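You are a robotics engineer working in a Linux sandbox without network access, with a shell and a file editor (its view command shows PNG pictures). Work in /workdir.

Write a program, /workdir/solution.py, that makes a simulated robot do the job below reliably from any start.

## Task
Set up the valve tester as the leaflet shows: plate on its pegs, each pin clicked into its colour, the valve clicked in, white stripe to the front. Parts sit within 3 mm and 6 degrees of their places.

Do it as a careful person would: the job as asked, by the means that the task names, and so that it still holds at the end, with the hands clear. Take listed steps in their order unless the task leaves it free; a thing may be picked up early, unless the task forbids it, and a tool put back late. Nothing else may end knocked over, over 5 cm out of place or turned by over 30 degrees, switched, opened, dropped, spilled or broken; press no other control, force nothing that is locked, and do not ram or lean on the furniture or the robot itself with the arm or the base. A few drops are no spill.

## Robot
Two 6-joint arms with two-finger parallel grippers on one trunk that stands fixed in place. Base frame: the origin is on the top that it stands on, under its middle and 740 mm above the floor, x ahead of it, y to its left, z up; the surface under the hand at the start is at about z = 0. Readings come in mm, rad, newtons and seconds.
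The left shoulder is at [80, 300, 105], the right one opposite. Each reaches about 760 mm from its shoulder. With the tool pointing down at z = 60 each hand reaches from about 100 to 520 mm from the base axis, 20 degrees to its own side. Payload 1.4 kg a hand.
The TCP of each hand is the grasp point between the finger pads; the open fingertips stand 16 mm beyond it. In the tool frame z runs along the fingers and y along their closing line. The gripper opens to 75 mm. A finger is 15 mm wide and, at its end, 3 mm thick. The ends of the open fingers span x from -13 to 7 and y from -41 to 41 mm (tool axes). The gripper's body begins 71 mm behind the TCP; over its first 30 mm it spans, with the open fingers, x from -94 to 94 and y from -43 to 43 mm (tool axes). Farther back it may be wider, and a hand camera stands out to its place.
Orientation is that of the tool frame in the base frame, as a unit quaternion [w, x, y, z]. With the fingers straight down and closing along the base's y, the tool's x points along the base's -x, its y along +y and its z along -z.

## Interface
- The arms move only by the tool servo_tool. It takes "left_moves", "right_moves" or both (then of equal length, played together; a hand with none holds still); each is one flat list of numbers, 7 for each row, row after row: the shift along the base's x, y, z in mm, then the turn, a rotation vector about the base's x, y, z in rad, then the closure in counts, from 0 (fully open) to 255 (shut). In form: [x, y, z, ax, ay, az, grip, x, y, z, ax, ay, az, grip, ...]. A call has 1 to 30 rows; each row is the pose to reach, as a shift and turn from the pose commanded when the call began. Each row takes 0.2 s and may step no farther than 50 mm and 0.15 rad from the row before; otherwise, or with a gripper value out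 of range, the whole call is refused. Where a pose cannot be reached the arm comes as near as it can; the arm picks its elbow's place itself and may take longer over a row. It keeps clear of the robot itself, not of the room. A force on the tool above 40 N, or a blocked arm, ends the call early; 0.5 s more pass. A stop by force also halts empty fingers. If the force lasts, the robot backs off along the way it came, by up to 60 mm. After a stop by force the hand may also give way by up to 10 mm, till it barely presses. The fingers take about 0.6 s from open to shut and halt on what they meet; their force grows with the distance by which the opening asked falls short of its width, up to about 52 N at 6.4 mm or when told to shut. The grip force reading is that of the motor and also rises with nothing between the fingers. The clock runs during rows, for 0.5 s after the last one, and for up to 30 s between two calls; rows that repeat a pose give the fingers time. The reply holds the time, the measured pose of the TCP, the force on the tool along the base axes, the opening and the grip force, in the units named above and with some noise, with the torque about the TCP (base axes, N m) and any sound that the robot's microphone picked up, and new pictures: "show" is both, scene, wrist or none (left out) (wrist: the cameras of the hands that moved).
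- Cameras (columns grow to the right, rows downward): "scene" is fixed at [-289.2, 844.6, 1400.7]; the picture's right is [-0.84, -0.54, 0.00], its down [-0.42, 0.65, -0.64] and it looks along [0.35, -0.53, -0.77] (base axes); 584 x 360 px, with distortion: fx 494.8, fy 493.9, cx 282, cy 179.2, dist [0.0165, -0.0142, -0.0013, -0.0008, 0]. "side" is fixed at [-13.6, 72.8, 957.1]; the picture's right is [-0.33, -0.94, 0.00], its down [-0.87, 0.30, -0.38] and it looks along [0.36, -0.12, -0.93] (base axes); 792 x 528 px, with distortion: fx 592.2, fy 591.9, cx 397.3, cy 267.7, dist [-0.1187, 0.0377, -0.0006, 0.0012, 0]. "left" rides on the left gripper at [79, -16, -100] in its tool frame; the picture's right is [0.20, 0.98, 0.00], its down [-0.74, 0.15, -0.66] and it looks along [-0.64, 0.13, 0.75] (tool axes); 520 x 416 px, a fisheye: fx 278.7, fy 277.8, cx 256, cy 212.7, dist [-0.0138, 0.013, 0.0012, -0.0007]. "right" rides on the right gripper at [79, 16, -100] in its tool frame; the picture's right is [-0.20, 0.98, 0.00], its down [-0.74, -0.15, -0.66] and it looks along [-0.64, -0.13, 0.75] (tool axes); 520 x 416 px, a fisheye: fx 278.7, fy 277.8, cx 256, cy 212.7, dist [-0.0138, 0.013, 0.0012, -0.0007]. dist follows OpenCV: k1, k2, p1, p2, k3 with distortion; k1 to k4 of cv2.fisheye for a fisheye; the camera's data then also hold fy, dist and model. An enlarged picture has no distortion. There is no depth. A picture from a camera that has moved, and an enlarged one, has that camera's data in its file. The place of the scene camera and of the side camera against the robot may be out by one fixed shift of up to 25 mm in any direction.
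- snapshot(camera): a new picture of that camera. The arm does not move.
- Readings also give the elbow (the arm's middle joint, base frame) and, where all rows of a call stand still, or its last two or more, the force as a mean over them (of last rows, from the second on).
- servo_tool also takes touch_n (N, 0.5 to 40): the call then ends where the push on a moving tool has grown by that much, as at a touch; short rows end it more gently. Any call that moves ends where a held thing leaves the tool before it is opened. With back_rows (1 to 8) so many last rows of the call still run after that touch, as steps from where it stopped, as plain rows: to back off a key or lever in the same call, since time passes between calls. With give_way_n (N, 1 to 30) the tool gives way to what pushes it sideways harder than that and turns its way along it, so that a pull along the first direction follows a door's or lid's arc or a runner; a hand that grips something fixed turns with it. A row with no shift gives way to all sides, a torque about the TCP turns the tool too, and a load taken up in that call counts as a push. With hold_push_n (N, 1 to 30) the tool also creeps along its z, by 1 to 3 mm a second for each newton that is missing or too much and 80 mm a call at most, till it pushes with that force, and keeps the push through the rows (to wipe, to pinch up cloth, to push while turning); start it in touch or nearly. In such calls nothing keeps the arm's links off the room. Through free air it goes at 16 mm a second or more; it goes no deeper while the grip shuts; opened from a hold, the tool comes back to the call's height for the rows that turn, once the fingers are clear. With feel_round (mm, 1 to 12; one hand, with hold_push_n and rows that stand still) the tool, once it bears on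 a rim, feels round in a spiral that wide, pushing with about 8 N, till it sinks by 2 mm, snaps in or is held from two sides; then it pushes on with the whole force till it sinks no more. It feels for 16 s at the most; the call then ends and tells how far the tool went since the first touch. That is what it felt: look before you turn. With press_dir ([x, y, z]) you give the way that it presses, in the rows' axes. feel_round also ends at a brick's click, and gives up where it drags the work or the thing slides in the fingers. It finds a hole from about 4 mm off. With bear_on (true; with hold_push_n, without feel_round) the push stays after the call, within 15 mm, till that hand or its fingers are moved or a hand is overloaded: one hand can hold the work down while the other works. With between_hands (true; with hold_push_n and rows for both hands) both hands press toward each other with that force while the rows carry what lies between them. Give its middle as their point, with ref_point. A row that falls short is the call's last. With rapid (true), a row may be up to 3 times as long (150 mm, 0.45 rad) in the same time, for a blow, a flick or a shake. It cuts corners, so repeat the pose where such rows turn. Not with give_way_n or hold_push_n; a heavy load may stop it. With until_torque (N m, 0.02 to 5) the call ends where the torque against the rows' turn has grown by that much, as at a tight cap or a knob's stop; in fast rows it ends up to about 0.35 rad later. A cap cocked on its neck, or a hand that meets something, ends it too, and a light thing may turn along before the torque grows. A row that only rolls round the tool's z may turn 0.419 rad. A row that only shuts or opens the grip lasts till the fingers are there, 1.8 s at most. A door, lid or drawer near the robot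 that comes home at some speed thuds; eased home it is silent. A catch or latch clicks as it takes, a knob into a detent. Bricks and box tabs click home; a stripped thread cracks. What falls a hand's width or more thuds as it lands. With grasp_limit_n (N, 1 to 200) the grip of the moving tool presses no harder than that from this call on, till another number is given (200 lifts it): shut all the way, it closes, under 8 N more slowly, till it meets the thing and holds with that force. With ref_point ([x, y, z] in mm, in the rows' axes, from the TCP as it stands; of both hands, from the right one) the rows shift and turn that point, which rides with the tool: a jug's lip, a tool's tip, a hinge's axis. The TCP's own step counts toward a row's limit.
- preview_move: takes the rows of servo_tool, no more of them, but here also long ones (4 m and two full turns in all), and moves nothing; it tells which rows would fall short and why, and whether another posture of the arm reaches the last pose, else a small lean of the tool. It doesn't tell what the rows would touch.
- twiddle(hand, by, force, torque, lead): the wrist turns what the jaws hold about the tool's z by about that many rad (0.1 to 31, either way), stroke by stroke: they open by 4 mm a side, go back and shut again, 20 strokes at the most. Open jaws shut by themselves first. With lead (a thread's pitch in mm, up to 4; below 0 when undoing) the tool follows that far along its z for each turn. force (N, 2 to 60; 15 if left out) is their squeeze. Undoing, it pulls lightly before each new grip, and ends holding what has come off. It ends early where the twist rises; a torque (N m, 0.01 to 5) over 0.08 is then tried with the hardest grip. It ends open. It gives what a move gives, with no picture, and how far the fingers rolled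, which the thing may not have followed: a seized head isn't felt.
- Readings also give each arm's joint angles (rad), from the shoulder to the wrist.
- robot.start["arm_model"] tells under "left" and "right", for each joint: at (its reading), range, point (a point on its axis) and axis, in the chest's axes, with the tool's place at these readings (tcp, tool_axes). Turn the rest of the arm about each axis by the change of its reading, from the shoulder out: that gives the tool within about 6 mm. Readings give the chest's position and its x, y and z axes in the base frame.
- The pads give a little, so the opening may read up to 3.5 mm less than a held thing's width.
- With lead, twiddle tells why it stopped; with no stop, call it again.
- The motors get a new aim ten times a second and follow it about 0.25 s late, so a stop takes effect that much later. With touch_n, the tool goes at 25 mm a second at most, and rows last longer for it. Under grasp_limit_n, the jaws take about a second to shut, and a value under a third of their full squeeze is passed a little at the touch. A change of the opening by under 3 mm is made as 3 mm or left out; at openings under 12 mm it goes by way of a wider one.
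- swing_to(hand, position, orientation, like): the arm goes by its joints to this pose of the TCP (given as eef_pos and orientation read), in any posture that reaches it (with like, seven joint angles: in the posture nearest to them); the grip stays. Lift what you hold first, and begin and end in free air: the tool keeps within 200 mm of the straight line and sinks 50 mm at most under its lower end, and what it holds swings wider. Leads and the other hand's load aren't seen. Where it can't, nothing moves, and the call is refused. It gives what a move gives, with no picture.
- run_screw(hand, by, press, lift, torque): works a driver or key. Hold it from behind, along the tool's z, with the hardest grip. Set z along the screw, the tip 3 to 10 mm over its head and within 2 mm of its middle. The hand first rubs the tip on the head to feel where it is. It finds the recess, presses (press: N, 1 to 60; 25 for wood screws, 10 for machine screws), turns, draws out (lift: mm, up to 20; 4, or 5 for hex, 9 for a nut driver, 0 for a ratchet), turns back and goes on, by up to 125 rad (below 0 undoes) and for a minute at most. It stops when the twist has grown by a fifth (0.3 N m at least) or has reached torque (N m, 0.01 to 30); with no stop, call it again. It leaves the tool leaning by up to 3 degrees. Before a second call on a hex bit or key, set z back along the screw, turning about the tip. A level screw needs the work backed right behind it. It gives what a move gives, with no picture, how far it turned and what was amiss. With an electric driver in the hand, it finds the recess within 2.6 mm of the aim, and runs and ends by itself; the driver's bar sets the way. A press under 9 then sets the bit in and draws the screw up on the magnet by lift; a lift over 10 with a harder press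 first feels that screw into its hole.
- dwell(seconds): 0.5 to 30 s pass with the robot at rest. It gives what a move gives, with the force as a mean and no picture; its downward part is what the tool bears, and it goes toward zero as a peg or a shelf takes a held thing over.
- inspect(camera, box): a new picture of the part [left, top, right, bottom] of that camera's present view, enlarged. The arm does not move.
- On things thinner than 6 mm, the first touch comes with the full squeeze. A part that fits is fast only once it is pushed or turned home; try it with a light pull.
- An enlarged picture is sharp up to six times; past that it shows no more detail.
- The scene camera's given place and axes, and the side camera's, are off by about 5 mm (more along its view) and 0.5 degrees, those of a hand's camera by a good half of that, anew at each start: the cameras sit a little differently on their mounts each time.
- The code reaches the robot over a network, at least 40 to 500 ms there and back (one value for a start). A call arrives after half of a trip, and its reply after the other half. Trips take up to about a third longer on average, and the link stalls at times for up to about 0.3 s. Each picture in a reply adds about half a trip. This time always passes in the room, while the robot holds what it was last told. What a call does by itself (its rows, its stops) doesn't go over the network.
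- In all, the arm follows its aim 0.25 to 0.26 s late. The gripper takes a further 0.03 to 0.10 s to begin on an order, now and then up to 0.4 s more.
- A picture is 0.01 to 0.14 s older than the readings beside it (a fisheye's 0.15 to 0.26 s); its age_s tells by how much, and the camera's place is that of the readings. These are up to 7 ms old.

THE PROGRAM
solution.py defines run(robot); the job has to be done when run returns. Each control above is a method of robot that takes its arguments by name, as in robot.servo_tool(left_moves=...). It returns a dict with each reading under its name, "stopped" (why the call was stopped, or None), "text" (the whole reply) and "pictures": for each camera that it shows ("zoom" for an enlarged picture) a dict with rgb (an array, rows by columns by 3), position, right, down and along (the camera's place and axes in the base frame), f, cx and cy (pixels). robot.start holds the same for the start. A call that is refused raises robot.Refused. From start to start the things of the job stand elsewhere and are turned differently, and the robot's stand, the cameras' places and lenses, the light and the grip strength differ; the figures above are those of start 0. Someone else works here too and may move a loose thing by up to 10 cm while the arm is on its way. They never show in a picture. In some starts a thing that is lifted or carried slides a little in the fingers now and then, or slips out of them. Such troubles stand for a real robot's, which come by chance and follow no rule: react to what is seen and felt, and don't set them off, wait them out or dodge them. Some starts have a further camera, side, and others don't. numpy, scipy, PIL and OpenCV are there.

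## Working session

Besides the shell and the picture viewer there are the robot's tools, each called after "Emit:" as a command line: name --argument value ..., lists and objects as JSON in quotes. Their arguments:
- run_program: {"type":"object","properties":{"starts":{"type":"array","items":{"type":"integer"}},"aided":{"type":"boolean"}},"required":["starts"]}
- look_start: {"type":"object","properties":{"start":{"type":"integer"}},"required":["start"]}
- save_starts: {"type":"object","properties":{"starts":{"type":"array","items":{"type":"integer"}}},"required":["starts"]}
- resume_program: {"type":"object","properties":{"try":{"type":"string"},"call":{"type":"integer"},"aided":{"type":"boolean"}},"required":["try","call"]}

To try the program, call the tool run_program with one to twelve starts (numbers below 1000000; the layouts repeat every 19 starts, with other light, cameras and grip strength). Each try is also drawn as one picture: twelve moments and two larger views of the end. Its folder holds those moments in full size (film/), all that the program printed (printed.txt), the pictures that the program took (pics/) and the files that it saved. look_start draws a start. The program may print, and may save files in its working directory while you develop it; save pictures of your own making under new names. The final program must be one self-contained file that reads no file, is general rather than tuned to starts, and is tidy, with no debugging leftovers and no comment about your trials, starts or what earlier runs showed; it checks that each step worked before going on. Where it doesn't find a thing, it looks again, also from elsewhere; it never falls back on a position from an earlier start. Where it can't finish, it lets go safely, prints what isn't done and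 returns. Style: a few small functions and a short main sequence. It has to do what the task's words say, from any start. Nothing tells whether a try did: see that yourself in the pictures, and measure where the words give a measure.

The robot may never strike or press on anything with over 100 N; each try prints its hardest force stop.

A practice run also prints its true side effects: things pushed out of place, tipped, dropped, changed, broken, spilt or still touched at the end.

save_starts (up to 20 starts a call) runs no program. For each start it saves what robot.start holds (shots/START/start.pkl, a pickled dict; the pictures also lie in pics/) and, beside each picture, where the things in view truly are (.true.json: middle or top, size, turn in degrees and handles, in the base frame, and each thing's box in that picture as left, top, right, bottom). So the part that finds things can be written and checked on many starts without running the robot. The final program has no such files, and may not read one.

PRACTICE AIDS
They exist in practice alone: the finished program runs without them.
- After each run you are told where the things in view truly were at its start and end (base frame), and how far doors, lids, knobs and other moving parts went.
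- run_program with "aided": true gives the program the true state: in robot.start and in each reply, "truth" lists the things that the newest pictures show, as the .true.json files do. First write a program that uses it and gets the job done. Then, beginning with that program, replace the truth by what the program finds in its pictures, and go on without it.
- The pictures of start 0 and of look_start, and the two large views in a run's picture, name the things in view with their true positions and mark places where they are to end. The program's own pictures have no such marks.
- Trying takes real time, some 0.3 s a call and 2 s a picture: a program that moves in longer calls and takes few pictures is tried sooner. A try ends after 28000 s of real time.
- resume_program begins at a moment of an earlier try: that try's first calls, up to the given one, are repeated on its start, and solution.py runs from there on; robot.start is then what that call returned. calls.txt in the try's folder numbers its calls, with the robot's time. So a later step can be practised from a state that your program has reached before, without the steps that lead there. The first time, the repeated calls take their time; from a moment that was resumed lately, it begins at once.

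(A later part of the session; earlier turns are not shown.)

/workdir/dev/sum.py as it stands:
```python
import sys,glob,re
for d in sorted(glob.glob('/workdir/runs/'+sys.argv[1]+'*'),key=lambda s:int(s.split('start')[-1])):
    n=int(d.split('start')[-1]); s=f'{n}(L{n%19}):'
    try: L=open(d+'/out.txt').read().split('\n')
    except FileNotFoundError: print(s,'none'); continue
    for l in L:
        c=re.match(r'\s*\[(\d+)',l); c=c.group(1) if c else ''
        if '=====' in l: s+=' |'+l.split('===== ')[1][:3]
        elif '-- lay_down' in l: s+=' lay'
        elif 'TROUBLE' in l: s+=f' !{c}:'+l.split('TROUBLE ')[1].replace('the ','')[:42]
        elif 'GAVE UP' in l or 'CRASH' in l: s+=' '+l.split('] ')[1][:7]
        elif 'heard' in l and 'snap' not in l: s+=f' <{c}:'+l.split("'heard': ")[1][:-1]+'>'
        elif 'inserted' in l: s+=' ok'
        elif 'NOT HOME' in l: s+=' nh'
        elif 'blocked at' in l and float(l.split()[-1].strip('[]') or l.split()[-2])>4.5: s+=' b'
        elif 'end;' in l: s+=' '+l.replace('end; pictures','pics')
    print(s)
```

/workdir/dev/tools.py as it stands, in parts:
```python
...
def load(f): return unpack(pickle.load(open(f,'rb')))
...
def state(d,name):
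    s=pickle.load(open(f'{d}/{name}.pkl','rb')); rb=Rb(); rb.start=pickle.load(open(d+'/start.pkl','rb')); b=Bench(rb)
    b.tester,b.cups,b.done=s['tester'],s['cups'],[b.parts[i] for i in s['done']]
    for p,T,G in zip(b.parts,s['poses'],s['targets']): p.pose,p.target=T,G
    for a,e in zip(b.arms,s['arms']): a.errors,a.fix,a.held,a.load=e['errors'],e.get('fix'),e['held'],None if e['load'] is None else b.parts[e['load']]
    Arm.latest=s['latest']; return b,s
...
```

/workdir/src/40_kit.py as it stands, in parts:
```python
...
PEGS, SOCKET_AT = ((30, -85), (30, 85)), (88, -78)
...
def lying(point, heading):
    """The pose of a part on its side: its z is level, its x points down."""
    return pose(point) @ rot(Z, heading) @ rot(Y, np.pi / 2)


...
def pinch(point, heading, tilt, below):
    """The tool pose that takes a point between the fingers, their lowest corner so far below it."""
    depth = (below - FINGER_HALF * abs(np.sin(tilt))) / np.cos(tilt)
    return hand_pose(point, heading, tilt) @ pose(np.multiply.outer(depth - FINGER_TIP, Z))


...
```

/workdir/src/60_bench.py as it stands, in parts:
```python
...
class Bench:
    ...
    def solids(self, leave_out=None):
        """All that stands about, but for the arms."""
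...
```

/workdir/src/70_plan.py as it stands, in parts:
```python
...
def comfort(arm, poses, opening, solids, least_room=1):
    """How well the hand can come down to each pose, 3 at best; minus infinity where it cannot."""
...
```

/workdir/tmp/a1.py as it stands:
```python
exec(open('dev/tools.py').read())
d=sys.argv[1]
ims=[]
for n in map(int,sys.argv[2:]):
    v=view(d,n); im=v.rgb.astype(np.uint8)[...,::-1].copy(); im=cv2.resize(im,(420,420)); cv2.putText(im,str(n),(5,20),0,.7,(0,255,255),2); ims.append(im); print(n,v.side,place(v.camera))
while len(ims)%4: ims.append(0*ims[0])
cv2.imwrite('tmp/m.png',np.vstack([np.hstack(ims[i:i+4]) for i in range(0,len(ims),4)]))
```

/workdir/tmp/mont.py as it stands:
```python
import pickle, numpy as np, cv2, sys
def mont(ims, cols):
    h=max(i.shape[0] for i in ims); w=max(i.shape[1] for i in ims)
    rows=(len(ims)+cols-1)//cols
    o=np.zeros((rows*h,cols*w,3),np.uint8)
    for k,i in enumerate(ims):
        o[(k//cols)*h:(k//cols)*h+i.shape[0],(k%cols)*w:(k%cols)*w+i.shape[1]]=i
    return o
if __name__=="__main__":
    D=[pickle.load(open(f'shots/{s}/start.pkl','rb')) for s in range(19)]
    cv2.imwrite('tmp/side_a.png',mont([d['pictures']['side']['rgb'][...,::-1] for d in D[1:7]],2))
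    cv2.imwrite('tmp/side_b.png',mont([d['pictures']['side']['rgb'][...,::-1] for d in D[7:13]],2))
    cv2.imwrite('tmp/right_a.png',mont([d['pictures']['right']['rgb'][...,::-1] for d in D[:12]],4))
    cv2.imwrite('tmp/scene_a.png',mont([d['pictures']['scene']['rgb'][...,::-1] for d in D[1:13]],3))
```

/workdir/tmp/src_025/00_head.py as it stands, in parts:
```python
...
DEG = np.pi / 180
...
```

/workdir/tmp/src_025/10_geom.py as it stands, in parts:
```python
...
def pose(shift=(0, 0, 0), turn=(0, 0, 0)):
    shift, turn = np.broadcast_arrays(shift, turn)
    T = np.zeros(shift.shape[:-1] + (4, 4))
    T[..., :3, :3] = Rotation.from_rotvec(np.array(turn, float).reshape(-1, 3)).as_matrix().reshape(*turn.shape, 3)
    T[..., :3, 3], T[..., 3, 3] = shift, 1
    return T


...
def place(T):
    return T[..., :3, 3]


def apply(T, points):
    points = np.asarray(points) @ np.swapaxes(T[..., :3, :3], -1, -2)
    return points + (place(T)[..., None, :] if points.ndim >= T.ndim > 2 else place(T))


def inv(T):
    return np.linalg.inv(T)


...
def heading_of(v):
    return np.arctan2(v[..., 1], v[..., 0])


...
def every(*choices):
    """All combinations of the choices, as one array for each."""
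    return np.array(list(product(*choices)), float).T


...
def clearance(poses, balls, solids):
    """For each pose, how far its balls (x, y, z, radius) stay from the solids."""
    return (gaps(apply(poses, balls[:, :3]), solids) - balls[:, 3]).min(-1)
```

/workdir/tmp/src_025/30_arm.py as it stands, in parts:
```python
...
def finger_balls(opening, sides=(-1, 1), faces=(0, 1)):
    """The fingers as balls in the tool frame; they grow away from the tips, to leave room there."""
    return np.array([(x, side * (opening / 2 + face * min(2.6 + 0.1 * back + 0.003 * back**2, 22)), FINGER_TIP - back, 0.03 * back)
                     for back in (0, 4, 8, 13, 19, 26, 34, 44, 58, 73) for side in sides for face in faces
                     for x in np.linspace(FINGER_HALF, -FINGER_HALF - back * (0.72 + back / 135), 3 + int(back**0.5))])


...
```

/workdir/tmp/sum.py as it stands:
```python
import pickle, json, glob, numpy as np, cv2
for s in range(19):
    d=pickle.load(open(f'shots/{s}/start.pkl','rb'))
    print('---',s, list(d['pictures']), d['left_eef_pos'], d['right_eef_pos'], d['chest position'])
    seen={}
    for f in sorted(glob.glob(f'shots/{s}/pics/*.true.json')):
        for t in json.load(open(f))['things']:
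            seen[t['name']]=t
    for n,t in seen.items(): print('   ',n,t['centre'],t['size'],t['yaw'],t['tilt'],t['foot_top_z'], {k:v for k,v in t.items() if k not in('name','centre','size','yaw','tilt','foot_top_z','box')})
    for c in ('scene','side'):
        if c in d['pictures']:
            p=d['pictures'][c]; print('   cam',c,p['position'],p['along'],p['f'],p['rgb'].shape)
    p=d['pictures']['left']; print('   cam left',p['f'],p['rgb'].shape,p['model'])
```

```bash
cd /workdir && python3 dev/sum.py 031 && grep -A200 "===== yellow" runs/031_start227/out.txt | grep -v "preview ref" | sed '/===== green/q' | cut -c1-220
```

```text
222(L13): |pla ok |blu ok |red ok |yel ok |gre ok |bla lay nh ok |val ok [561 1050s] pics 133 cpu 126
223(L14): |pla ok |blu ok |red ok |yel ok |gre lay nh ok |bla lay nh ok |val ok [681 976s] pics 149 cpu 156
224(L15): |pla !56:plate is not where it was ok |blu ok |red ok |yel lay nh ok |gre ok |bla ok |val ok [552 947s] pics 129 cpu 137
225(L16): |pla ok |blu ok |red ok |yel !226:yellow pin is not between fingers lay b nh ok |gre ok |bla nh ok |val ok [597 1010s] pics 138 cpu 149
226(L17): |pla ok |blu lay !139:left camera has nowhere to look from !143:left camera has nowhere to look from nh ok |red ok |yel ok |gre lay nh ok |bla ok |val ok [660 1172s] pics 149 cpu 168
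227(L18): |pla ok |blu ok |red ok |yel !265:yellow pin is not between fingers !281:left arm falls short !288:no grip reaches yellow pin !308:yellow pin is not between fingers !317:no grip reaches yellow pin !324:no grip reaches yellow pin !330:no grip reaches yellow pin !337:no grip reaches yellow pin GAVE UP |gre ok |bla ok |val ok [535 1004s] pics 116 cpu 201
228(L0): |pla ok |blu ok |red lay nh ok |yel ok |gre lay nh ok |bla ok |val ok [625 970s] pics 143 cpu 153
229(L1): |pla ok |blu lay nh ok |red ok |yel lay nh ok |gre lay b nh ok |bla ok |val ok [926 1183s] pics 178 cpu 195
230(L2): |pla ok |blu lay nh ok |red ok |yel ok |gre !361:green pin is not where it was nh ok |bla nh ok |val ok [672 1346s] pics 160 cpu 180
231(L3): |pla ok |blu ok |red ok |yel ok |gre ok |bla lay nh ok |val ok [549 991s] pics 135 cpu 132
232(L4): |pla ok |blu ok |red b ok |yel ok |gre b b nh ok |bla ok |val ok [524 749s] pics 129 cpu 117
233(L5): |pla ok |blu ok |red ok |yel ok |gre ok |bla nh <472:'pop'> ok |val ok [579 882s] pics 133 cpu 127
[237 400s] ===== yellow pin
   [240 412s] r n3 [0. 0. 0.]  pos [ 249.8 -215.4  135. ] F [1.2 1.1 1.5] w 74.9  
[247 428s]   seen yellow pin v56 0.73 [ 343.5 -221.9   17. ] z-axis [99. 12.  0.] hd 7
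[247 428s]   seen green pin v56 0.79 [ 235.6 -206.    29.9] z-axis [ -0.   0. 100.] hd 0
[247 428s]   seen black pin v56 0.77 [ 234.3 -306.4   30.7] z-axis [ -0.  -0. 100.] hd 0
[247 428s]   seen valve v56 0.57 [ 362.7 -254.3   27.9] z-axis [ -0.   0. 100.] hd -0
[247 428s] survey (10, -240) 5.8s cups [(236, -206), (234, -306), (234, -258), (284, -283), (284, -234)]
[251 447s]   STUDY yellow pin v58 0.84 [ 342.1 -221.9   16.9] z-axis [98. 18. -0.] hd 11
[251 447s] plan yellow pin 3.1s right tool z [ 61. -21. -77.] x [-72.  25. -64.] grip [-11.1   4.7 -27.1] rest [ 309.7 -361.3   17. ]
[251 447s] -- pick
   [252 458s] r n3 [0. 0. 0.]  pos [ 336.3 -265.1  154.2] F [ 0.9  1.1 -0.9] w 21.3  
[257 469s]   fit look_again [60] 0.71 moved [ 0.2  1.2 -0.1 -0.   0.  -2.9]
[261 473s]   fit look_again [61] 0.65 moved [ 0.1 -1.3 -0.1  0.  -0.  -0.8]
   [264 479s] r n3 [0. 0. 0.] {'grasp_limit_n': 20} pos [ 323.5 -217.    34.4] F [-0.8  2.3  2.3] w 0.0  
   [265 480s] r n3 [0. 0. 0.]  pos [ 323.7 -217.    34.3] F [-0.5  0.3  1.7] w 21.1  
[265 480s] TROUBLE the yellow pin is not between the fingers
[265 480s] -- back_off
   [271 495s] r n3 [0. 0. 0.]  pos [ 325.3 -226.8  156.1] F [ 1.  -1.1  2.4] w 74.6  
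[274 502s]   STUDY yellow pin v62 0.80 [ 348.6 -222.6   16.8] z-axis [99. 17. -0.] hd 10
[278 502s] plan yellow pin 12.0s left tool z [ 60. -22. -77.] x [-72.  27. -64.] grip [-11.1   4.7 -27.1] rest [216.  134.9  17. ]
[278 502s] -- pick
   [280 528s] l n3 [0. 0. 0.]  pos [302.1 301.  249.8] F [-0.6  0.2 -0.3] w 20.5  
   [281 535s] l n27 [  29.2 -520.6 -177.7]  pos [ 364.  -175.   110.6] F [-2.8  7.4 -2.6] w 20.5  {'proached as far as the arm can': 'row 25 (row 25: the arm would meet the other arm; short by 31.0 mm and 0.017 rad)'}
[281 535s] TROUBLE the left arm falls short
[281 535s] -- back_off
   [282 536s] l n7 [-2.4  4.5 28. ]  pos [ 365.3 -177.8  114.4] F [-2.2  7.3 -2. ] w 20.5  {'proached as far as the arm can': 'row 2 (row 2: the arm would meet the other arm; short by 8.0 mm and 0.0 rad)'}
[288 550s]   STUDY yellow pin v64 0.76 [ 349.6 -222.9   17. ] z-axis [98. 18. -0.] hd 10
[288 550s] TROUBLE no grip reaches the yellow pin
[288 550s] -- back_off
[295 578s]   STUDY yellow pin v66 0.77 [ 348.5 -222.5   16.8] z-axis [98. 19. -0.] hd 11
[295 578s] plan yellow pin 5.2s right tool z [ 61. -21. -77.] x [-72.  25. -64.] grip [-11.1   4.7 -27.1] rest [ 284.7 -361.    17. ]
[295 578s] -- pick
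   [296 596s] r n3 [0. 0. 0.]  pos [ 294.  -283.   180.8] F [ 0.4  0.1 -2. ] w 20.8  
[301 607s]   fit look_again [68] 0.71 moved [-0.7 -1.3 -0.4 -0.   0.  -0.4]
[304 610s]   fit look_again [69] 0.59 moved [-0.4 -0.  -0.2 -0.   0.   0.3]
   [307 616s] r n3 [0. 0. 0.] {'grasp_limit_n': 20} pos [ 328.4 -221.6   34.5] F [-0.4  0.7  3.4] w 0.0  
   [308 618s] r n3 [0. 0. 0.]  pos [ 329.4 -219.5   34.7] F [0.1 0.6 1.7] w 21.1  
[308 618s] TROUBLE the yellow pin is not between the fingers
[308 618s] -- back_off
   [314 631s] r n3 [0. 0. 0.]  pos [ 265.4 -242.3  189.3] F [0.3 1.2 0. ] w 74.9  
[317 637s]   STUDY yellow pin v70 0.76 [ 355.6 -229.1   17.2] z-axis [100.   6.  -0.] hd 4
[317 637s] TROUBLE no grip reaches the yellow pin
[317 637s] -- back_off
[324 664s]   STUDY yellow pin v72 0.67 [ 356.3 -229.9   16.7] z-axis [100.   7.  -0.] hd 4
[324 664s] TROUBLE no grip reaches the yellow pin
[324 664s] -- back_off
[330 688s]   STUDY yellow pin v74 0.73 [ 355.5 -231.    16.4] z-axis [100.   7.  -0.] hd 4
[330 688s] TROUBLE no grip reaches the yellow pin
[330 688s] -- back_off
[337 709s]   STUDY yellow pin v76 0.67 [ 355.5 -230.7   16.2] z-axis [100.   8.  -0.] hd 4
[337 709s] TROUBLE no grip reaches the yellow pin
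[337 709s] GAVE UP yellow pin
[337 709s] -- back_off
[339 722s] ===== green pin
```

View /workdir/runs/031_start226/film.png

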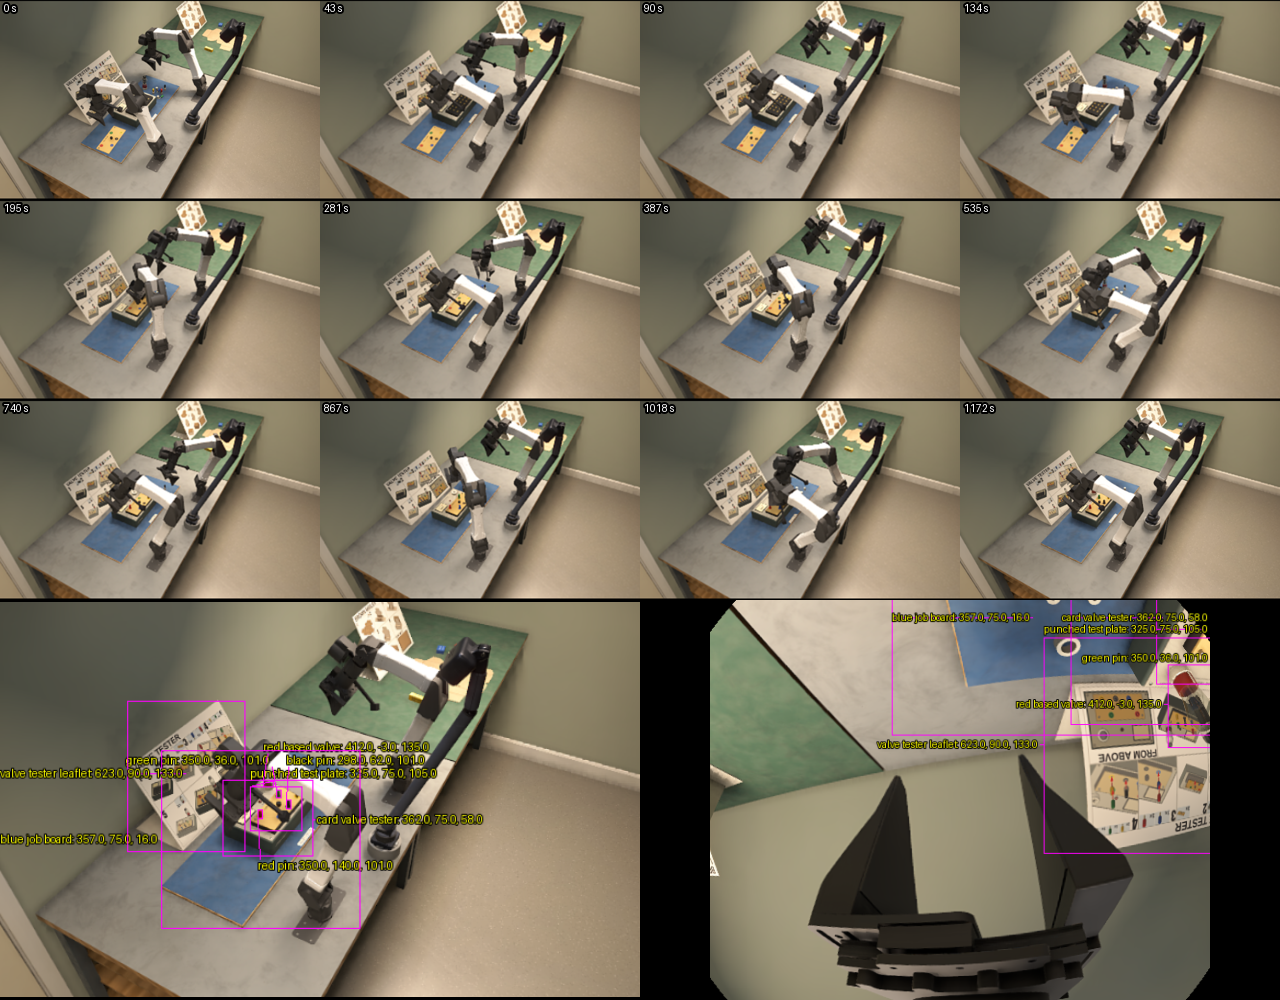

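```bash
cd /workdir && export OMP_NUM_THREADS=1 && python3 tmp/a1.py runs/031_start227 54 58 59 60 61 62 63 69 70 71 76 77; grep -A40 "===== yellow" runs/031_start225/out.txt | grep -v "preview ref" | head -24| cut -c1-220; grep -A60 "===== blue" runs/031_start226/out.txt | grep -v "preview ref" | head -40| cut -c1-220;  grep -A60 "===== black" runs/031_start233/out.txt | grep -v "preview ref" | head -40| cut -c1-220
```

```text
54 right [ 153.86 -150.    192.52]
58 right [ 224.91 -156.68  194.28]
59 right [ 232.4  -330.49  210.51]
60 right [ 204.63 -165.49   79.11]
61 right [ 208.29 -158.84   67.71]
62 right [ 223.48 -157.32  195.03]
63 right [ 220.26 -344.94  196.7 ]
69 right [ 210.86 -168.36   67.95]
70 right [ 139.5  -227.31  232.63]
71 right [313.86 -93.24 189.01]
76 right [ 202.82 -195.31  219.63]
77 right [ 217.8  -306.44  213.35]
[209 360s] ===== yellow pin
   [212 369s] r n3 [0. 0. 0.]  pos [ 343.1 -277.1  142.9] F [-1.5  0.1 -0.3] w 75.0  
[215 374s]   STUDY yellow pin v54 0.79 [ 342.6 -242.7   16.8] z-axis [82. 57. -0.] hd 35
[215 374s] plan yellow pin 2.7s right tool z [ 21.  45. -87.] x [-37. -78. -50.] grip [-11.9  -3.4 -21.9] rest [ 334.4 -338.1   17. ]
[215 374s] -- pick
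   [216 383s] r n3 [0. 0. 0.]  pos [ 359.9 -213.9  115.7] F [-3.  -0.8 -1.3] w 20.6  
[220 389s]   fit look_again [56] 0.51 moved [-1.7 -0.3 -0.   0.  -0.  -1.6]
[222 391s]   fit look_again [57] 0.45 moved [-0.6  0.1  0.1  0.  -0.   0.2]
   [225 396s] r n3 [0. 0. 0.] {'grasp_limit_n': 20} pos [ 340.4 -256.9   32.9] F [-0.5 -0.9  1.6] w 0.0  
   [226 398s] r n3 [0. 0. 0.]  pos [ 340.4 -257.2   32.9] F [-0.9  0.1  1.2] w 21.0  
[226 398s] TROUBLE the yellow pin is not between the fingers
[226 398s] -- back_off
   [232 411s] r n3 [0. 0. 0.]  pos [ 350.4 -269.9  160.4] F [-0.7  1.6  0.5] w 75.0  
[235 416s]   STUDY yellow pin v58 0.64 [ 346.4 -245.3   16.8] z-axis [74. 68. -0.] hd 43
[235 416s] plan yellow pin 2.9s right tool z [ 15.  48. -87.] x [-26. -83. -50.] grip [-11.9  -3.4 -21.9] rest [ 334.4 -338.1   17. ]
[235 416s] -- pick
   [236 429s] r n3 [0. 0. 0.]  pos [ 315.3 -246.3  123.7] F [0.8 0.6 1. ] w 21.0  
[242 441s]   fit look_again [60] 0.57 moved [-1.   0.4  0.  -0.   0.   0.3]
[245 444s]   fit look_again [61] 0.42 moved [-0.6  0.1 -0.1  0.  -0.   0.1]
   [248 450s] r n3 [0. 0. 0.] {'grasp_limit_n': 20} pos [ 348.9 -260.5   30.8] F [2.3 1.1 2.3] w 2.9  
   [250 453s] r n3 [0. 0. 0.] {'grasp_limit_n': 200} pos [ 344.6 -261.    59. ] F [-0.5 -0.1 -2.6] w 2.7  
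[250 453s] -- lay_down
[266 482s] -- let_go
   [267 484s] r n3 [0. 0. 0.]  pos [ 355.5 -312.5   29.4] F [-1.2 -1.1  4.8] w 25.6  
[88 197s] ===== blue pin
[93 211s]   STUDY blue pin v31 0.71 [ 324.1 -166.8   16.5] z-axis [   2. -100.   -0.] hd -89
[93 211s] plan blue pin 3.1s right tool z [ -1.  50. -87.] x [  2. -87. -50.] grip [-11.9  -0.   -5.2] rest [ 318.  -210.3   17. ]
[93 211s] -- pick
   [94 226s] r n3 [0. 0. 0.]  pos [ 337.2 -195.   133.2] F [-1.6 -0.2 -1.5] w 20.7  
[99 232s]   fit look_again [33] 0.63 moved [-1.7  2.4  0.2 -0.  -0.  -0.3]
[102 236s]   fit look_again [34] 0.58 moved [-0.1  1.2 -0.2 -0.  -0.  -0.2]
   [105 242s] r n3 [0. 0. 0.] {'grasp_limit_n': 20} pos [ 326.9 -155.8   27.7] F [ 0.3 -1.   2.9] w 2.9  
   [107 246s] r n3 [0. 0. 0.] {'grasp_limit_n': 200} pos [ 324.6 -156.2   55.8] F [ 0.2 -0.1 -2.2] w 2.5  
[107 246s] -- lay_down
[117 261s] -- let_go
   [118 263s] r n3 [0. 0. 0.]  pos [ 324.  -204.5   27.1] F [ 0.2 -0.2  0.3] w 13.7  
   [123 274s] r n3 [0. 0. 0.]  pos [ 309.9 -234.7  136.8] F [ 2.9  0.4 -0.4] w 75.0  
[126 280s]   STUDY blue pin v35 0.81 [ 319.7 -214.1   16.5] z-axis [   0. -100.   -0.] hd -90
[126 280s] plan blue pin 0.8s right tool z [ -0.  54. -84.] x [-0. 84. 54.] grip [-11.7   0.   20.6] rest None
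[126 280s] -- pick
   [127 292s] r n3 [0. 0. 0.]  pos [ 299.  -199.2  134.1] F [-0.8 -0.5 -1.4] w 21.3  
[131 299s]   fit look_again [37] 0.85 moved [-3.7  2.4 -0.2 -0.   0.   0.3]
[134 303s]   fit look_again [38] 0.84 moved [-0.6  1.8 -0.2  0.   0.   0.3]
   [137 308s] r n3 [0. 0. 0.] {'grasp_limit_n': 20} pos [ 318.  -229.2   21.1] F [-0.7 -1.1  2.5] w 11.6  
   [139 312s] r n3 [0. 0. 0.] {'grasp_limit_n': 200} pos [ 315.9 -228.7   50.7] F [ 0.2 -0.5 -2.2] w 11.0  
[139 312s] -- insert
[139 312s] TROUBLE the left camera has nowhere to look from
[139 312s] -- back_off
[143 319s] -- insert
[143 319s] TROUBLE the left camera has nowhere to look from
[143 319s] -- back_off
[147 325s] -- insert
   [149 331s] l n3 [0. 0. 0.]  pos [238.7 250.4 181.2] F [1.9 0.6 1.8] w 74.7  
[154 342s] -- line_up
[159 347s]   fit measure ['l41 1.00 [ 0.1 -0.5 -0.2]', 'r42 0.99 [-0.4 -0.6  0.6]'] 0.66 moved [ 1.3  0.3  0.6  0.2 -0.9 -0. ]
[159 347s]   fit measure better 0.71 moved [ 1.4  0.4  1.1  0.2 -0.7 -0. ]
[159 347s]      off [ 1.1  0.1 30.1  0.  -0.7  0. ]
[163 351s]   fit measure ['l43 1.00 [ 0.4 -0.4 -0.2]', 44] 0.70 moved [-0.1 -0.1 -0.1 -0.1  0.1 -0. ]
[163 351s]      off [ 0.4  0.2 21.9 -0.2 -0.1 -0.2]
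[173 364s]   fit measure ['l45 0.86 [-0.2  0.5  0.2]', 46] 0.61 moved [-0.2 -0.2 -0.3 -0.1  0.1 -0. ]
[173 364s]      off [ 0.3 -0.5  5.2 -0.1  0.1 -0.5]
[173 364s] -- let_go
   [174 367s] r n3 [0. 0. 0.]  pos [284.9 117.3 134.1] F [-1.5 -1.6  0.3] w 34.0  
[178 371s]   fit in_place [47, 48] 0.72 moved [-0.3  0.7  6.7 -0.  -0.1  0. ]
[349 555s] ===== black pin
   [352 565s] r n3 [0. 0. 0.]  pos [ 225.2 -273.8  138.6] F [2.1 1.2 1.7] w 75.0  
[355 570s]   STUDY black pin v83 0.71 [ 258.  -259.7   29.7] z-axis [ -0.   0. 100.] hd -0
[375 570s] plan black pin 0.6s right tool z [ 21.  37. -91.] x [-45. -78. -42.] grip [-2.1 -3.6 25. ] rest None
[375 570s] -- pick
   [376 580s] r n3 [0. 0. 0.]  pos [ 243.4 -284.2  134.5] F [-0.6  0.2 -2.3] w 21.5  
[380 585s]   fit look_again [85] 0.67 moved [-1.   3.4  0.9 -0.  -0.  -0. ]
[385 592s]   fit look_again [86] 0.71 moved [ 0.  -0.2  0.4 -0.  -0.  -0. ]
   [390 600s] r n3 [0. 0. 0.] {'grasp_limit_n': 200} pos [ 239.1 -258.7   51.5] F [-1.  -1.1  2.8] w 11.0  
   [392 604s] r n3 [0. 0. 0.] {'grasp_limit_n': 200} pos [ 240.6 -257.8   84.4] F [ 1.4 -1.9 -2.1] w 11.0  
[392 604s] -- insert
[397 615s] -- line_up
[401 619s]   fit measure ['l89 0.97 [-0.3  0.5  0.3]', 'r90 0.99 [-0.2  0.2  1.1]'] 0.71 moved [ 0.3 -0.2  1.  -0.5  0.1 -0. ]
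[401 619s]   fit measure better 0.73 moved [ 0.3 -0.1  1.  -0.9  0.1  0. ]
[401 619s]      off [ 0.7 -1.4 30.5 -1.2  0.4 -0.2]
[404 622s]   fit measure ['l91 0.95 [-0.5  0.4  0.3]', 'r92 0.98 [-0.5  0.1  0.3]'] 0.73 moved [-0.1  0.3  0.1  0.1  0.1  0. ]
[404 622s]   fit measure better 0.73 moved [-0.1  0.3  0.1  0.1  0.2  0. ]
[404 622s]      off [ 1.6  1.  21.  -0.6  0.3 -0.2]
[409 628s]   fit measure ['l93 0.97 [ 0.2 -0.8 -0.3]', 'r94 0.98 [ 0.5 -0.7  0.1]'] 0.74 moved [ 0.1 -0.4  0.1 -0.  -0.1 -0. ]
[409 628s]      off [-0.5  1.2 22.6  0.3 -0.2  0. ]
[413 633s]   fit measure ['l95 0.96 [-0.5  0.5  0.3]', 'r96 0.94 [ 0.4 -0.6  0.3]'] 0.74 moved [-0.1 -0.2  0.  -0.1  0.1  0. ]
[413 633s]   fit measure better 0.75 moved [-0.1 -0.2  0.  -0.   0.1  0. ]
[413 633s]      off [-0.7 -0.6 20.9 -0.1  0.  -0.2]
[435 658s]   fit measure ['l97 0.76 [-0.2  0.4  0.3]', 'r98 0.75 [-1.2  0.6  0.4]'] 0.58 moved [ 0.1  0.3 -2.5 -0.2  0.2  0. ]
[435 658s]      off [ 0.3 -0.6 -2.  -0.6  0.3  0.1]
[435 658s] -- let_go
   [436 661s] r n3 [0. 0. 0.]  pos [249.6  -2.9 119.2] F [-0.8 -3.3 -4.6] w 34.0  
[440 665s]   fit in_place [99, 100] 0.86 moved [ 1.2 -1.  -0.9  0.3  0.2 -0. ]
[440 665s]   fit in_place better 0.87 moved [ 1.2 -0.9 -5.8  0.6  0.2 -0. ]
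[440 665s] NOT HOME  [ 1.2 -0.9 -0.8  0.6  0.2 -0. ]
[446 680s]   STUDY black pin v101 0.83 [262.5   8.2  97.1] z-axis [  0.  -1. 100.] hd -0
[459 680s] plan black pin 0.6s left tool z [ 10. -40. -91.] x [-23.  88. -41.] grip [-1.1  4.1 25. ] rest None
[459 680s] -- pick
   [460 690s] l n3 [0. 0. 0.]  pos [274.2  42.2 219.2] F [-1.9  2.2 -2.7] w 21.0  
[466 699s]   fit look_again [103] 0.89 moved [-1.2 -1.   0.5  0.  -0.  -0. ]
[468 700s]   fit look_again [104] 0.90 moved [-0.2 -0.5  0.2  0.  -0.  -0. ]
   [471 705s] l n3 [0. 0. 0.] {'grasp_limit_n': 200} pos [253.   24.4 119.3] F [ 3.1 -2.4  1.8] w 11.0  
   [472 708s] l n8 [ 0.1 -0.1 38. ]  pos [253.   24.4 152.1] F [-0.5  0.6 -2.8] w 11.0  {'heard': 'pop'}
   [473 709s] l n3 [0. 0. 0.] {'grasp_limit_n': 200} pos [253.   24.3 152.3] F [ 0.7  1.1 -4.1] w 11.0  
[473 709s] -- insert
```

View /workdir/tmp/m.png

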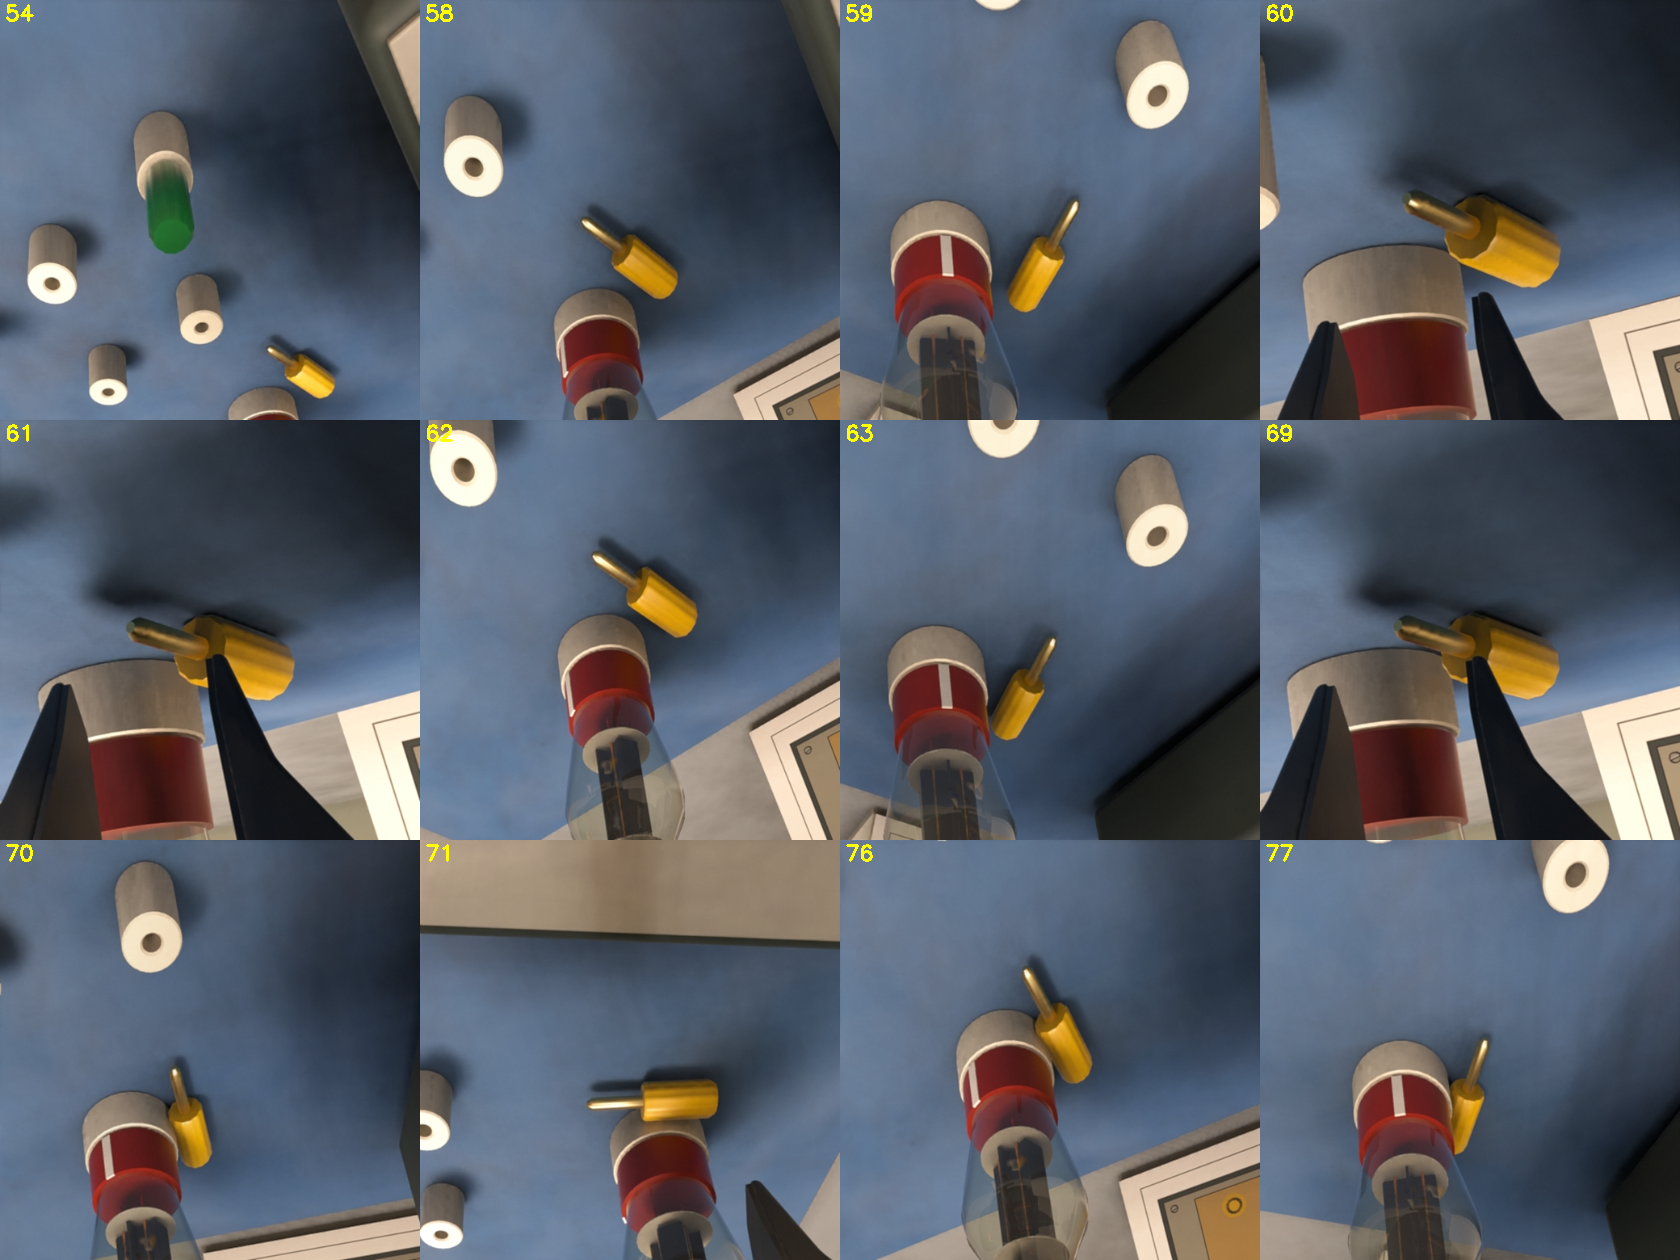

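```bash
cd /workdir && export OMP_NUM_THREADS=1 && cat > tmp/a7.py <<'E'
exec(open('dev/tools.py').read())
b,s=state('runs/031_start227','plan251'); b.parts[-1].holder=s['holder']; arm=b.arms[1]; part=b.parts[3]
rng=np.random.default_rng(int(sys.argv[1])); solids=b.solids(part)
def gr(alongs,skews,tilts,opening,below=5):
    along,heading,skew,tilt=every(alongs,(0,180),skews,tilts)
    g=inv(lying((0,0,0),0))@pinch(np.outer(along,X),(heading+skew)*DEG,tilt*DEG,below)
    return g[clearance(g,finger_balls(opening),part.solids)>1.5],opening
S=(-30,-15,0,15,30); TT=(-33,-25,-15,0,15,30,40)
sets={'now':[gr((-19,-16,-12,-8,9,13,17,21,24,26),S,TT,21)],
 'no tip':[gr((-12,-8,9,13,17,21,24),S,TT,21)],
 'narrow':[gr((9,13,17,21,24),S,TT,21),gr((-12,-8),S,TT,13)],
 'narrow16':[gr((9,13,17,21,24),S,TT,21),gr((-15,-12,-8),S,TT,13)],
 'narrow+skew':[gr((9,13,17,21,24),S,TT,21),gr((-12,-8),(-45,*S,45),TT,13)],
 'narrow+skew+tilt':[gr((9,13,17,21,24),S,(*TT,50),21),gr((-12,-8),(-45,*S,45),(*TT,50),13)],
 'narrow+skew60':[gr((9,13,17,21,24),(-45,*S,45),(*TT,50),21),gr((-12,-8),(-60,-45,*S,45,60),(*TT,50),13)]}
res={k:[] for k in sets}; P_=[]
fixed=[pickle.load(open(f'runs/031_start227/{n}.pkl','rb'))['poses'][3] for n in ('plan251','plan274','plan317')]
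while len(P_)<150:
    T=fixed.pop(0) if fixed else lying((rng.uniform(200,390),rng.uniform(-350,-150),17),rng.uniform(0,6.28))
    if len(P_)>2 and clearance(T,part.balls,solids)<0: continue
    P_.append(T)
    for k,v in sets.items():
        r=-9
        for room in (2.5,.5,-2):
            if any(np.isfinite(comfort(arm,T@g,o,solids,room)).any() for g,o in v): r=room; break
        res[k].append(r)
for k,v in res.items(): v=np.array(v); print(k,v[:3],[(r,int((v==r).sum())) for r in (2.5,.5,-2,-9)])
print([(place(T)[:2].round().tolist(),round(np.degrees(heading_of(T[:,2])))) for T,r in zip(P_,res['narrow+skew60']) if r==-9])
E
(python3 tmp/a7.py 1 > tmp/f1.txt & python3 tmp/a7.py 2 > tmp/f2.txt; wait); cat tmp/f1.txt tmp/f2.txt
```

```text
now [ 2.5 -9.  -9. ] [(2.5, 106), (0.5, 15), (-2, 12), (-9, 17)]
no tip [-2. -9. -9.] [(2.5, 103), (0.5, 13), (-2, 12), (-9, 22)]
narrow [-2. -9. -9.] [(2.5, 102), (0.5, 11), (-2, 14), (-9, 23)]
narrow16 [ 0.5 -9.  -9. ] [(2.5, 105), (0.5, 10), (-2, 12), (-9, 23)]
narrow+skew [-2. -9. -9.] [(2.5, 102), (0.5, 11), (-2, 14), (-9, 23)]
narrow+skew+tilt [ 2.5  2.5 -2. ] [(2.5, 108), (0.5, 14), (-2, 11), (-9, 17)]
narrow+skew60 [ 2.5  2.5 -2. ] [(2.5, 108), (0.5, 14), (-2, 11), (-9, 17)]
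[([228.0, -186.0], -114), ([364.0, -175.0], 170), ([385.0, -195.0], -75), ([361.0, -162.0], 8), ([383.0, -199.0], 122), ([353.0, -193.0], -31), ([331.0, -183.0], 129), ([254.0, -161.0], -14), ([374.0, -179.0], 80), ([369.0, -169.0], -35), ([377.0, -175.0], 49), ([369.0, -203.0], 147), ([262.0, -161.0], -12), ([386.0, -204.0], -61), ([364.0, -166.0], -24), ([352.0, -172.0], -8), ([320.0, -186.0], -24)]
now [ 2.5 -9.  -9. ] [(2.5, 112), (0.5, 13), (-2, 11), (-9, 14)]
no tip [-2. -9. -9.] [(2.5, 102), (0.5, 17), (-2, 16), (-9, 15)]
narrow [-2. -9. -9.] [(2.5, 103), (0.5, 15), (-2, 17), (-9, 15)]
narrow16 [ 0.5 -9.  -9. ] [(2.5, 104), (0.5, 16), (-2, 16), (-9, 14)]
narrow+skew [-2. -9. -9.] [(2.5, 103), (0.5, 15), (-2, 17), (-9, 15)]
narrow+skew+tilt [ 2.5  2.5 -2. ] [(2.5, 114), (0.5, 10), (-2, 17), (-9, 9)]
narrow+skew60 [ 2.5  2.5 -2. ] [(2.5, 114), (0.5, 10), (-2, 17), (-9, 9)]
[([260.0, -165.0], 169), ([372.0, -177.0], -74), ([343.0, -185.0], -63), ([368.0, -228.0], -24), ([370.0, -195.0], -12), ([347.0, -216.0], 125), ([356.0, -226.0], -19), ([377.0, -164.0], -168), ([316.0, -180.0], 142)]
```

```bash
cd /workdir && export OMP_NUM_THREADS=1 && cat > tmp/a8.py <<'E'
exec(open('dev/tools.py').read())
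d,n=sys.argv[2:4]
b,s=state('runs/'+d,n); b.parts[-1].holder=pose((*place(b.parts[-1].pose)[:2],27)); arm=b.arms[1]; part=b.parts[3]
rng=np.random.default_rng(int(sys.argv[1])); sol0=b.solids(part)
for p in b.parts[1:6]: p.pose=b.tester@p.goal
sol1=b.solids(part); b.parts[-1].pose=b.tester@pose((*SOCKET_AT,5)); sol2=b.solids(part)
def gr(alongs,skews,tilts,opening,below=5):
    along,heading,skew,tilt=every(alongs,(0,180),skews,tilts)
    g=inv(lying((0,0,0),0))@pinch(np.outer(along,X),(heading+skew)*DEG,tilt*DEG,below)
    return g[clearance(g,finger_balls(opening),part.solids)>1.5],opening
S=(-30,-15,0,15,30); TT=(-33,-25,-15,0,15,30,40,50)
sets={'tilt50':[gr((-13,-8,9,13,17,21,24),S,TT,21)],
 'narrow':[gr((9,13,17,21,24),S,TT,21),gr((-13,-8),(-45,*S,45),TT,13)],
 'wide':[gr((-13,-8,9,13,17,21,24),S,TT,21),gr((-13,-8),(-60,-45,45,60),TT,21),gr((4,9,13,17),(-90,-75,-60,-45,45,60,75),TT,40),gr((2.5,),(-90,-75,75),TT,53)]}
res={(k,j):[] for k in sets for j in range(3)}; P_=[]
while len(P_)<200:
    T=lying(apply(b.tester,(rng.uniform(-95,130),rng.uniform(-320,-125),0))*(1,1,0)+17*Z,rng.uniform(0,6.28))
    if clearance(T,part.balls,sol0)<0: continue
    P_.append(T)
    for k,v in sets.items():
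      for j,solids in enumerate((sol0,sol1,sol2)):
        r=-9
        for room in (2.5,.5,-2):
            if any(np.isfinite(comfort(arm,T@g,o,solids,room)).any() for g,o in v): r=room; break
        res[k,j].append(r)
for k,v in res.items(): v=np.array(v); print(k,[(r,int((v==r).sum())) for r in (2.5,.5,-2,-9)])
for key in (('tilt50',2),('wide',1)): print(key,[(apply(inv(b.tester),place(T))[:2].round().tolist(),round(np.degrees(heading_of(T[:,2])))) for T,r in zip(P_,res[key]) if r==-9])
E
(python3 tmp/a8.py 1 031_start227 plan251 > tmp/f1.txt & python3 tmp/a8.py 2 031_start225 plan215 > tmp/f2.txt; wait); cat tmp/f1.txt tmp/f2.txt
```

```text
('tilt50', 0) [(2.5, 150), (0.5, 13), (-2, 20), (-9, 17)]
('tilt50', 1) [(2.5, 158), (0.5, 12), (-2, 15), (-9, 15)]
('tilt50', 2) [(2.5, 187), (0.5, 3), (-2, 5), (-9, 5)]
('narrow', 0) [(2.5, 149), (0.5, 11), (-2, 23), (-9, 17)]
('narrow', 1) [(2.5, 157), (0.5, 9), (-2, 19), (-9, 15)]
('narrow', 2) [(2.5, 186), (0.5, 3), (-2, 7), (-9, 4)]
('wide', 0) [(2.5, 165), (0.5, 15), (-2, 14), (-9, 6)]
('wide', 1) [(2.5, 168), (0.5, 13), (-2, 13), (-9, 6)]
('wide', 2) [(2.5, 198), (0.5, 2), (-2, 0), (-9, 0)]
('tilt50', 2) [([95.0, -137.0], 8), ([30.0, -139.0], 1), ([105.0, -143.0], -35), ([-22.0, -136.0], -12), ([99.0, -140.0], -24)]
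('wide', 1) [([95.0, -137.0], 8), ([114.0, -150.0], 49), ([115.0, -144.0], -103), ([99.0, -140.0], -24), ([118.0, -163.0], 103), ([65.0, -150.0], 98)]
('tilt50', 0) [(2.5, 152), (0.5, 19), (-2, 19), (-9, 10)]
('tilt50', 1) [(2.5, 161), (0.5, 13), (-2, 16), (-9, 10)]
('tilt50', 2) [(2.5, 193), (0.5, 3), (-2, 2), (-9, 2)]
('narrow', 0) [(2.5, 153), (0.5, 16), (-2, 20), (-9, 11)]
('narrow', 1) [(2.5, 162), (0.5, 11), (-2, 16), (-9, 11)]
('narrow', 2) [(2.5, 193), (0.5, 2), (-2, 1), (-9, 4)]
('wide', 0) [(2.5, 167), (0.5, 13), (-2, 15), (-9, 5)]
('wide', 1) [(2.5, 172), (0.5, 10), (-2, 13), (-9, 5)]
('wide', 2) [(2.5, 200), (0.5, 0), (-2, 0), (-9, 0)]
('tilt50', 2) [([128.0, -132.0], -5), ([115.0, -138.0], -168)]
('wide', 1) [([96.0, -194.0], 146), ([104.0, -201.0], -24), ([80.0, -189.0], 125), ([90.0, -199.0], -19), ([115.0, -138.0], -168)]
```

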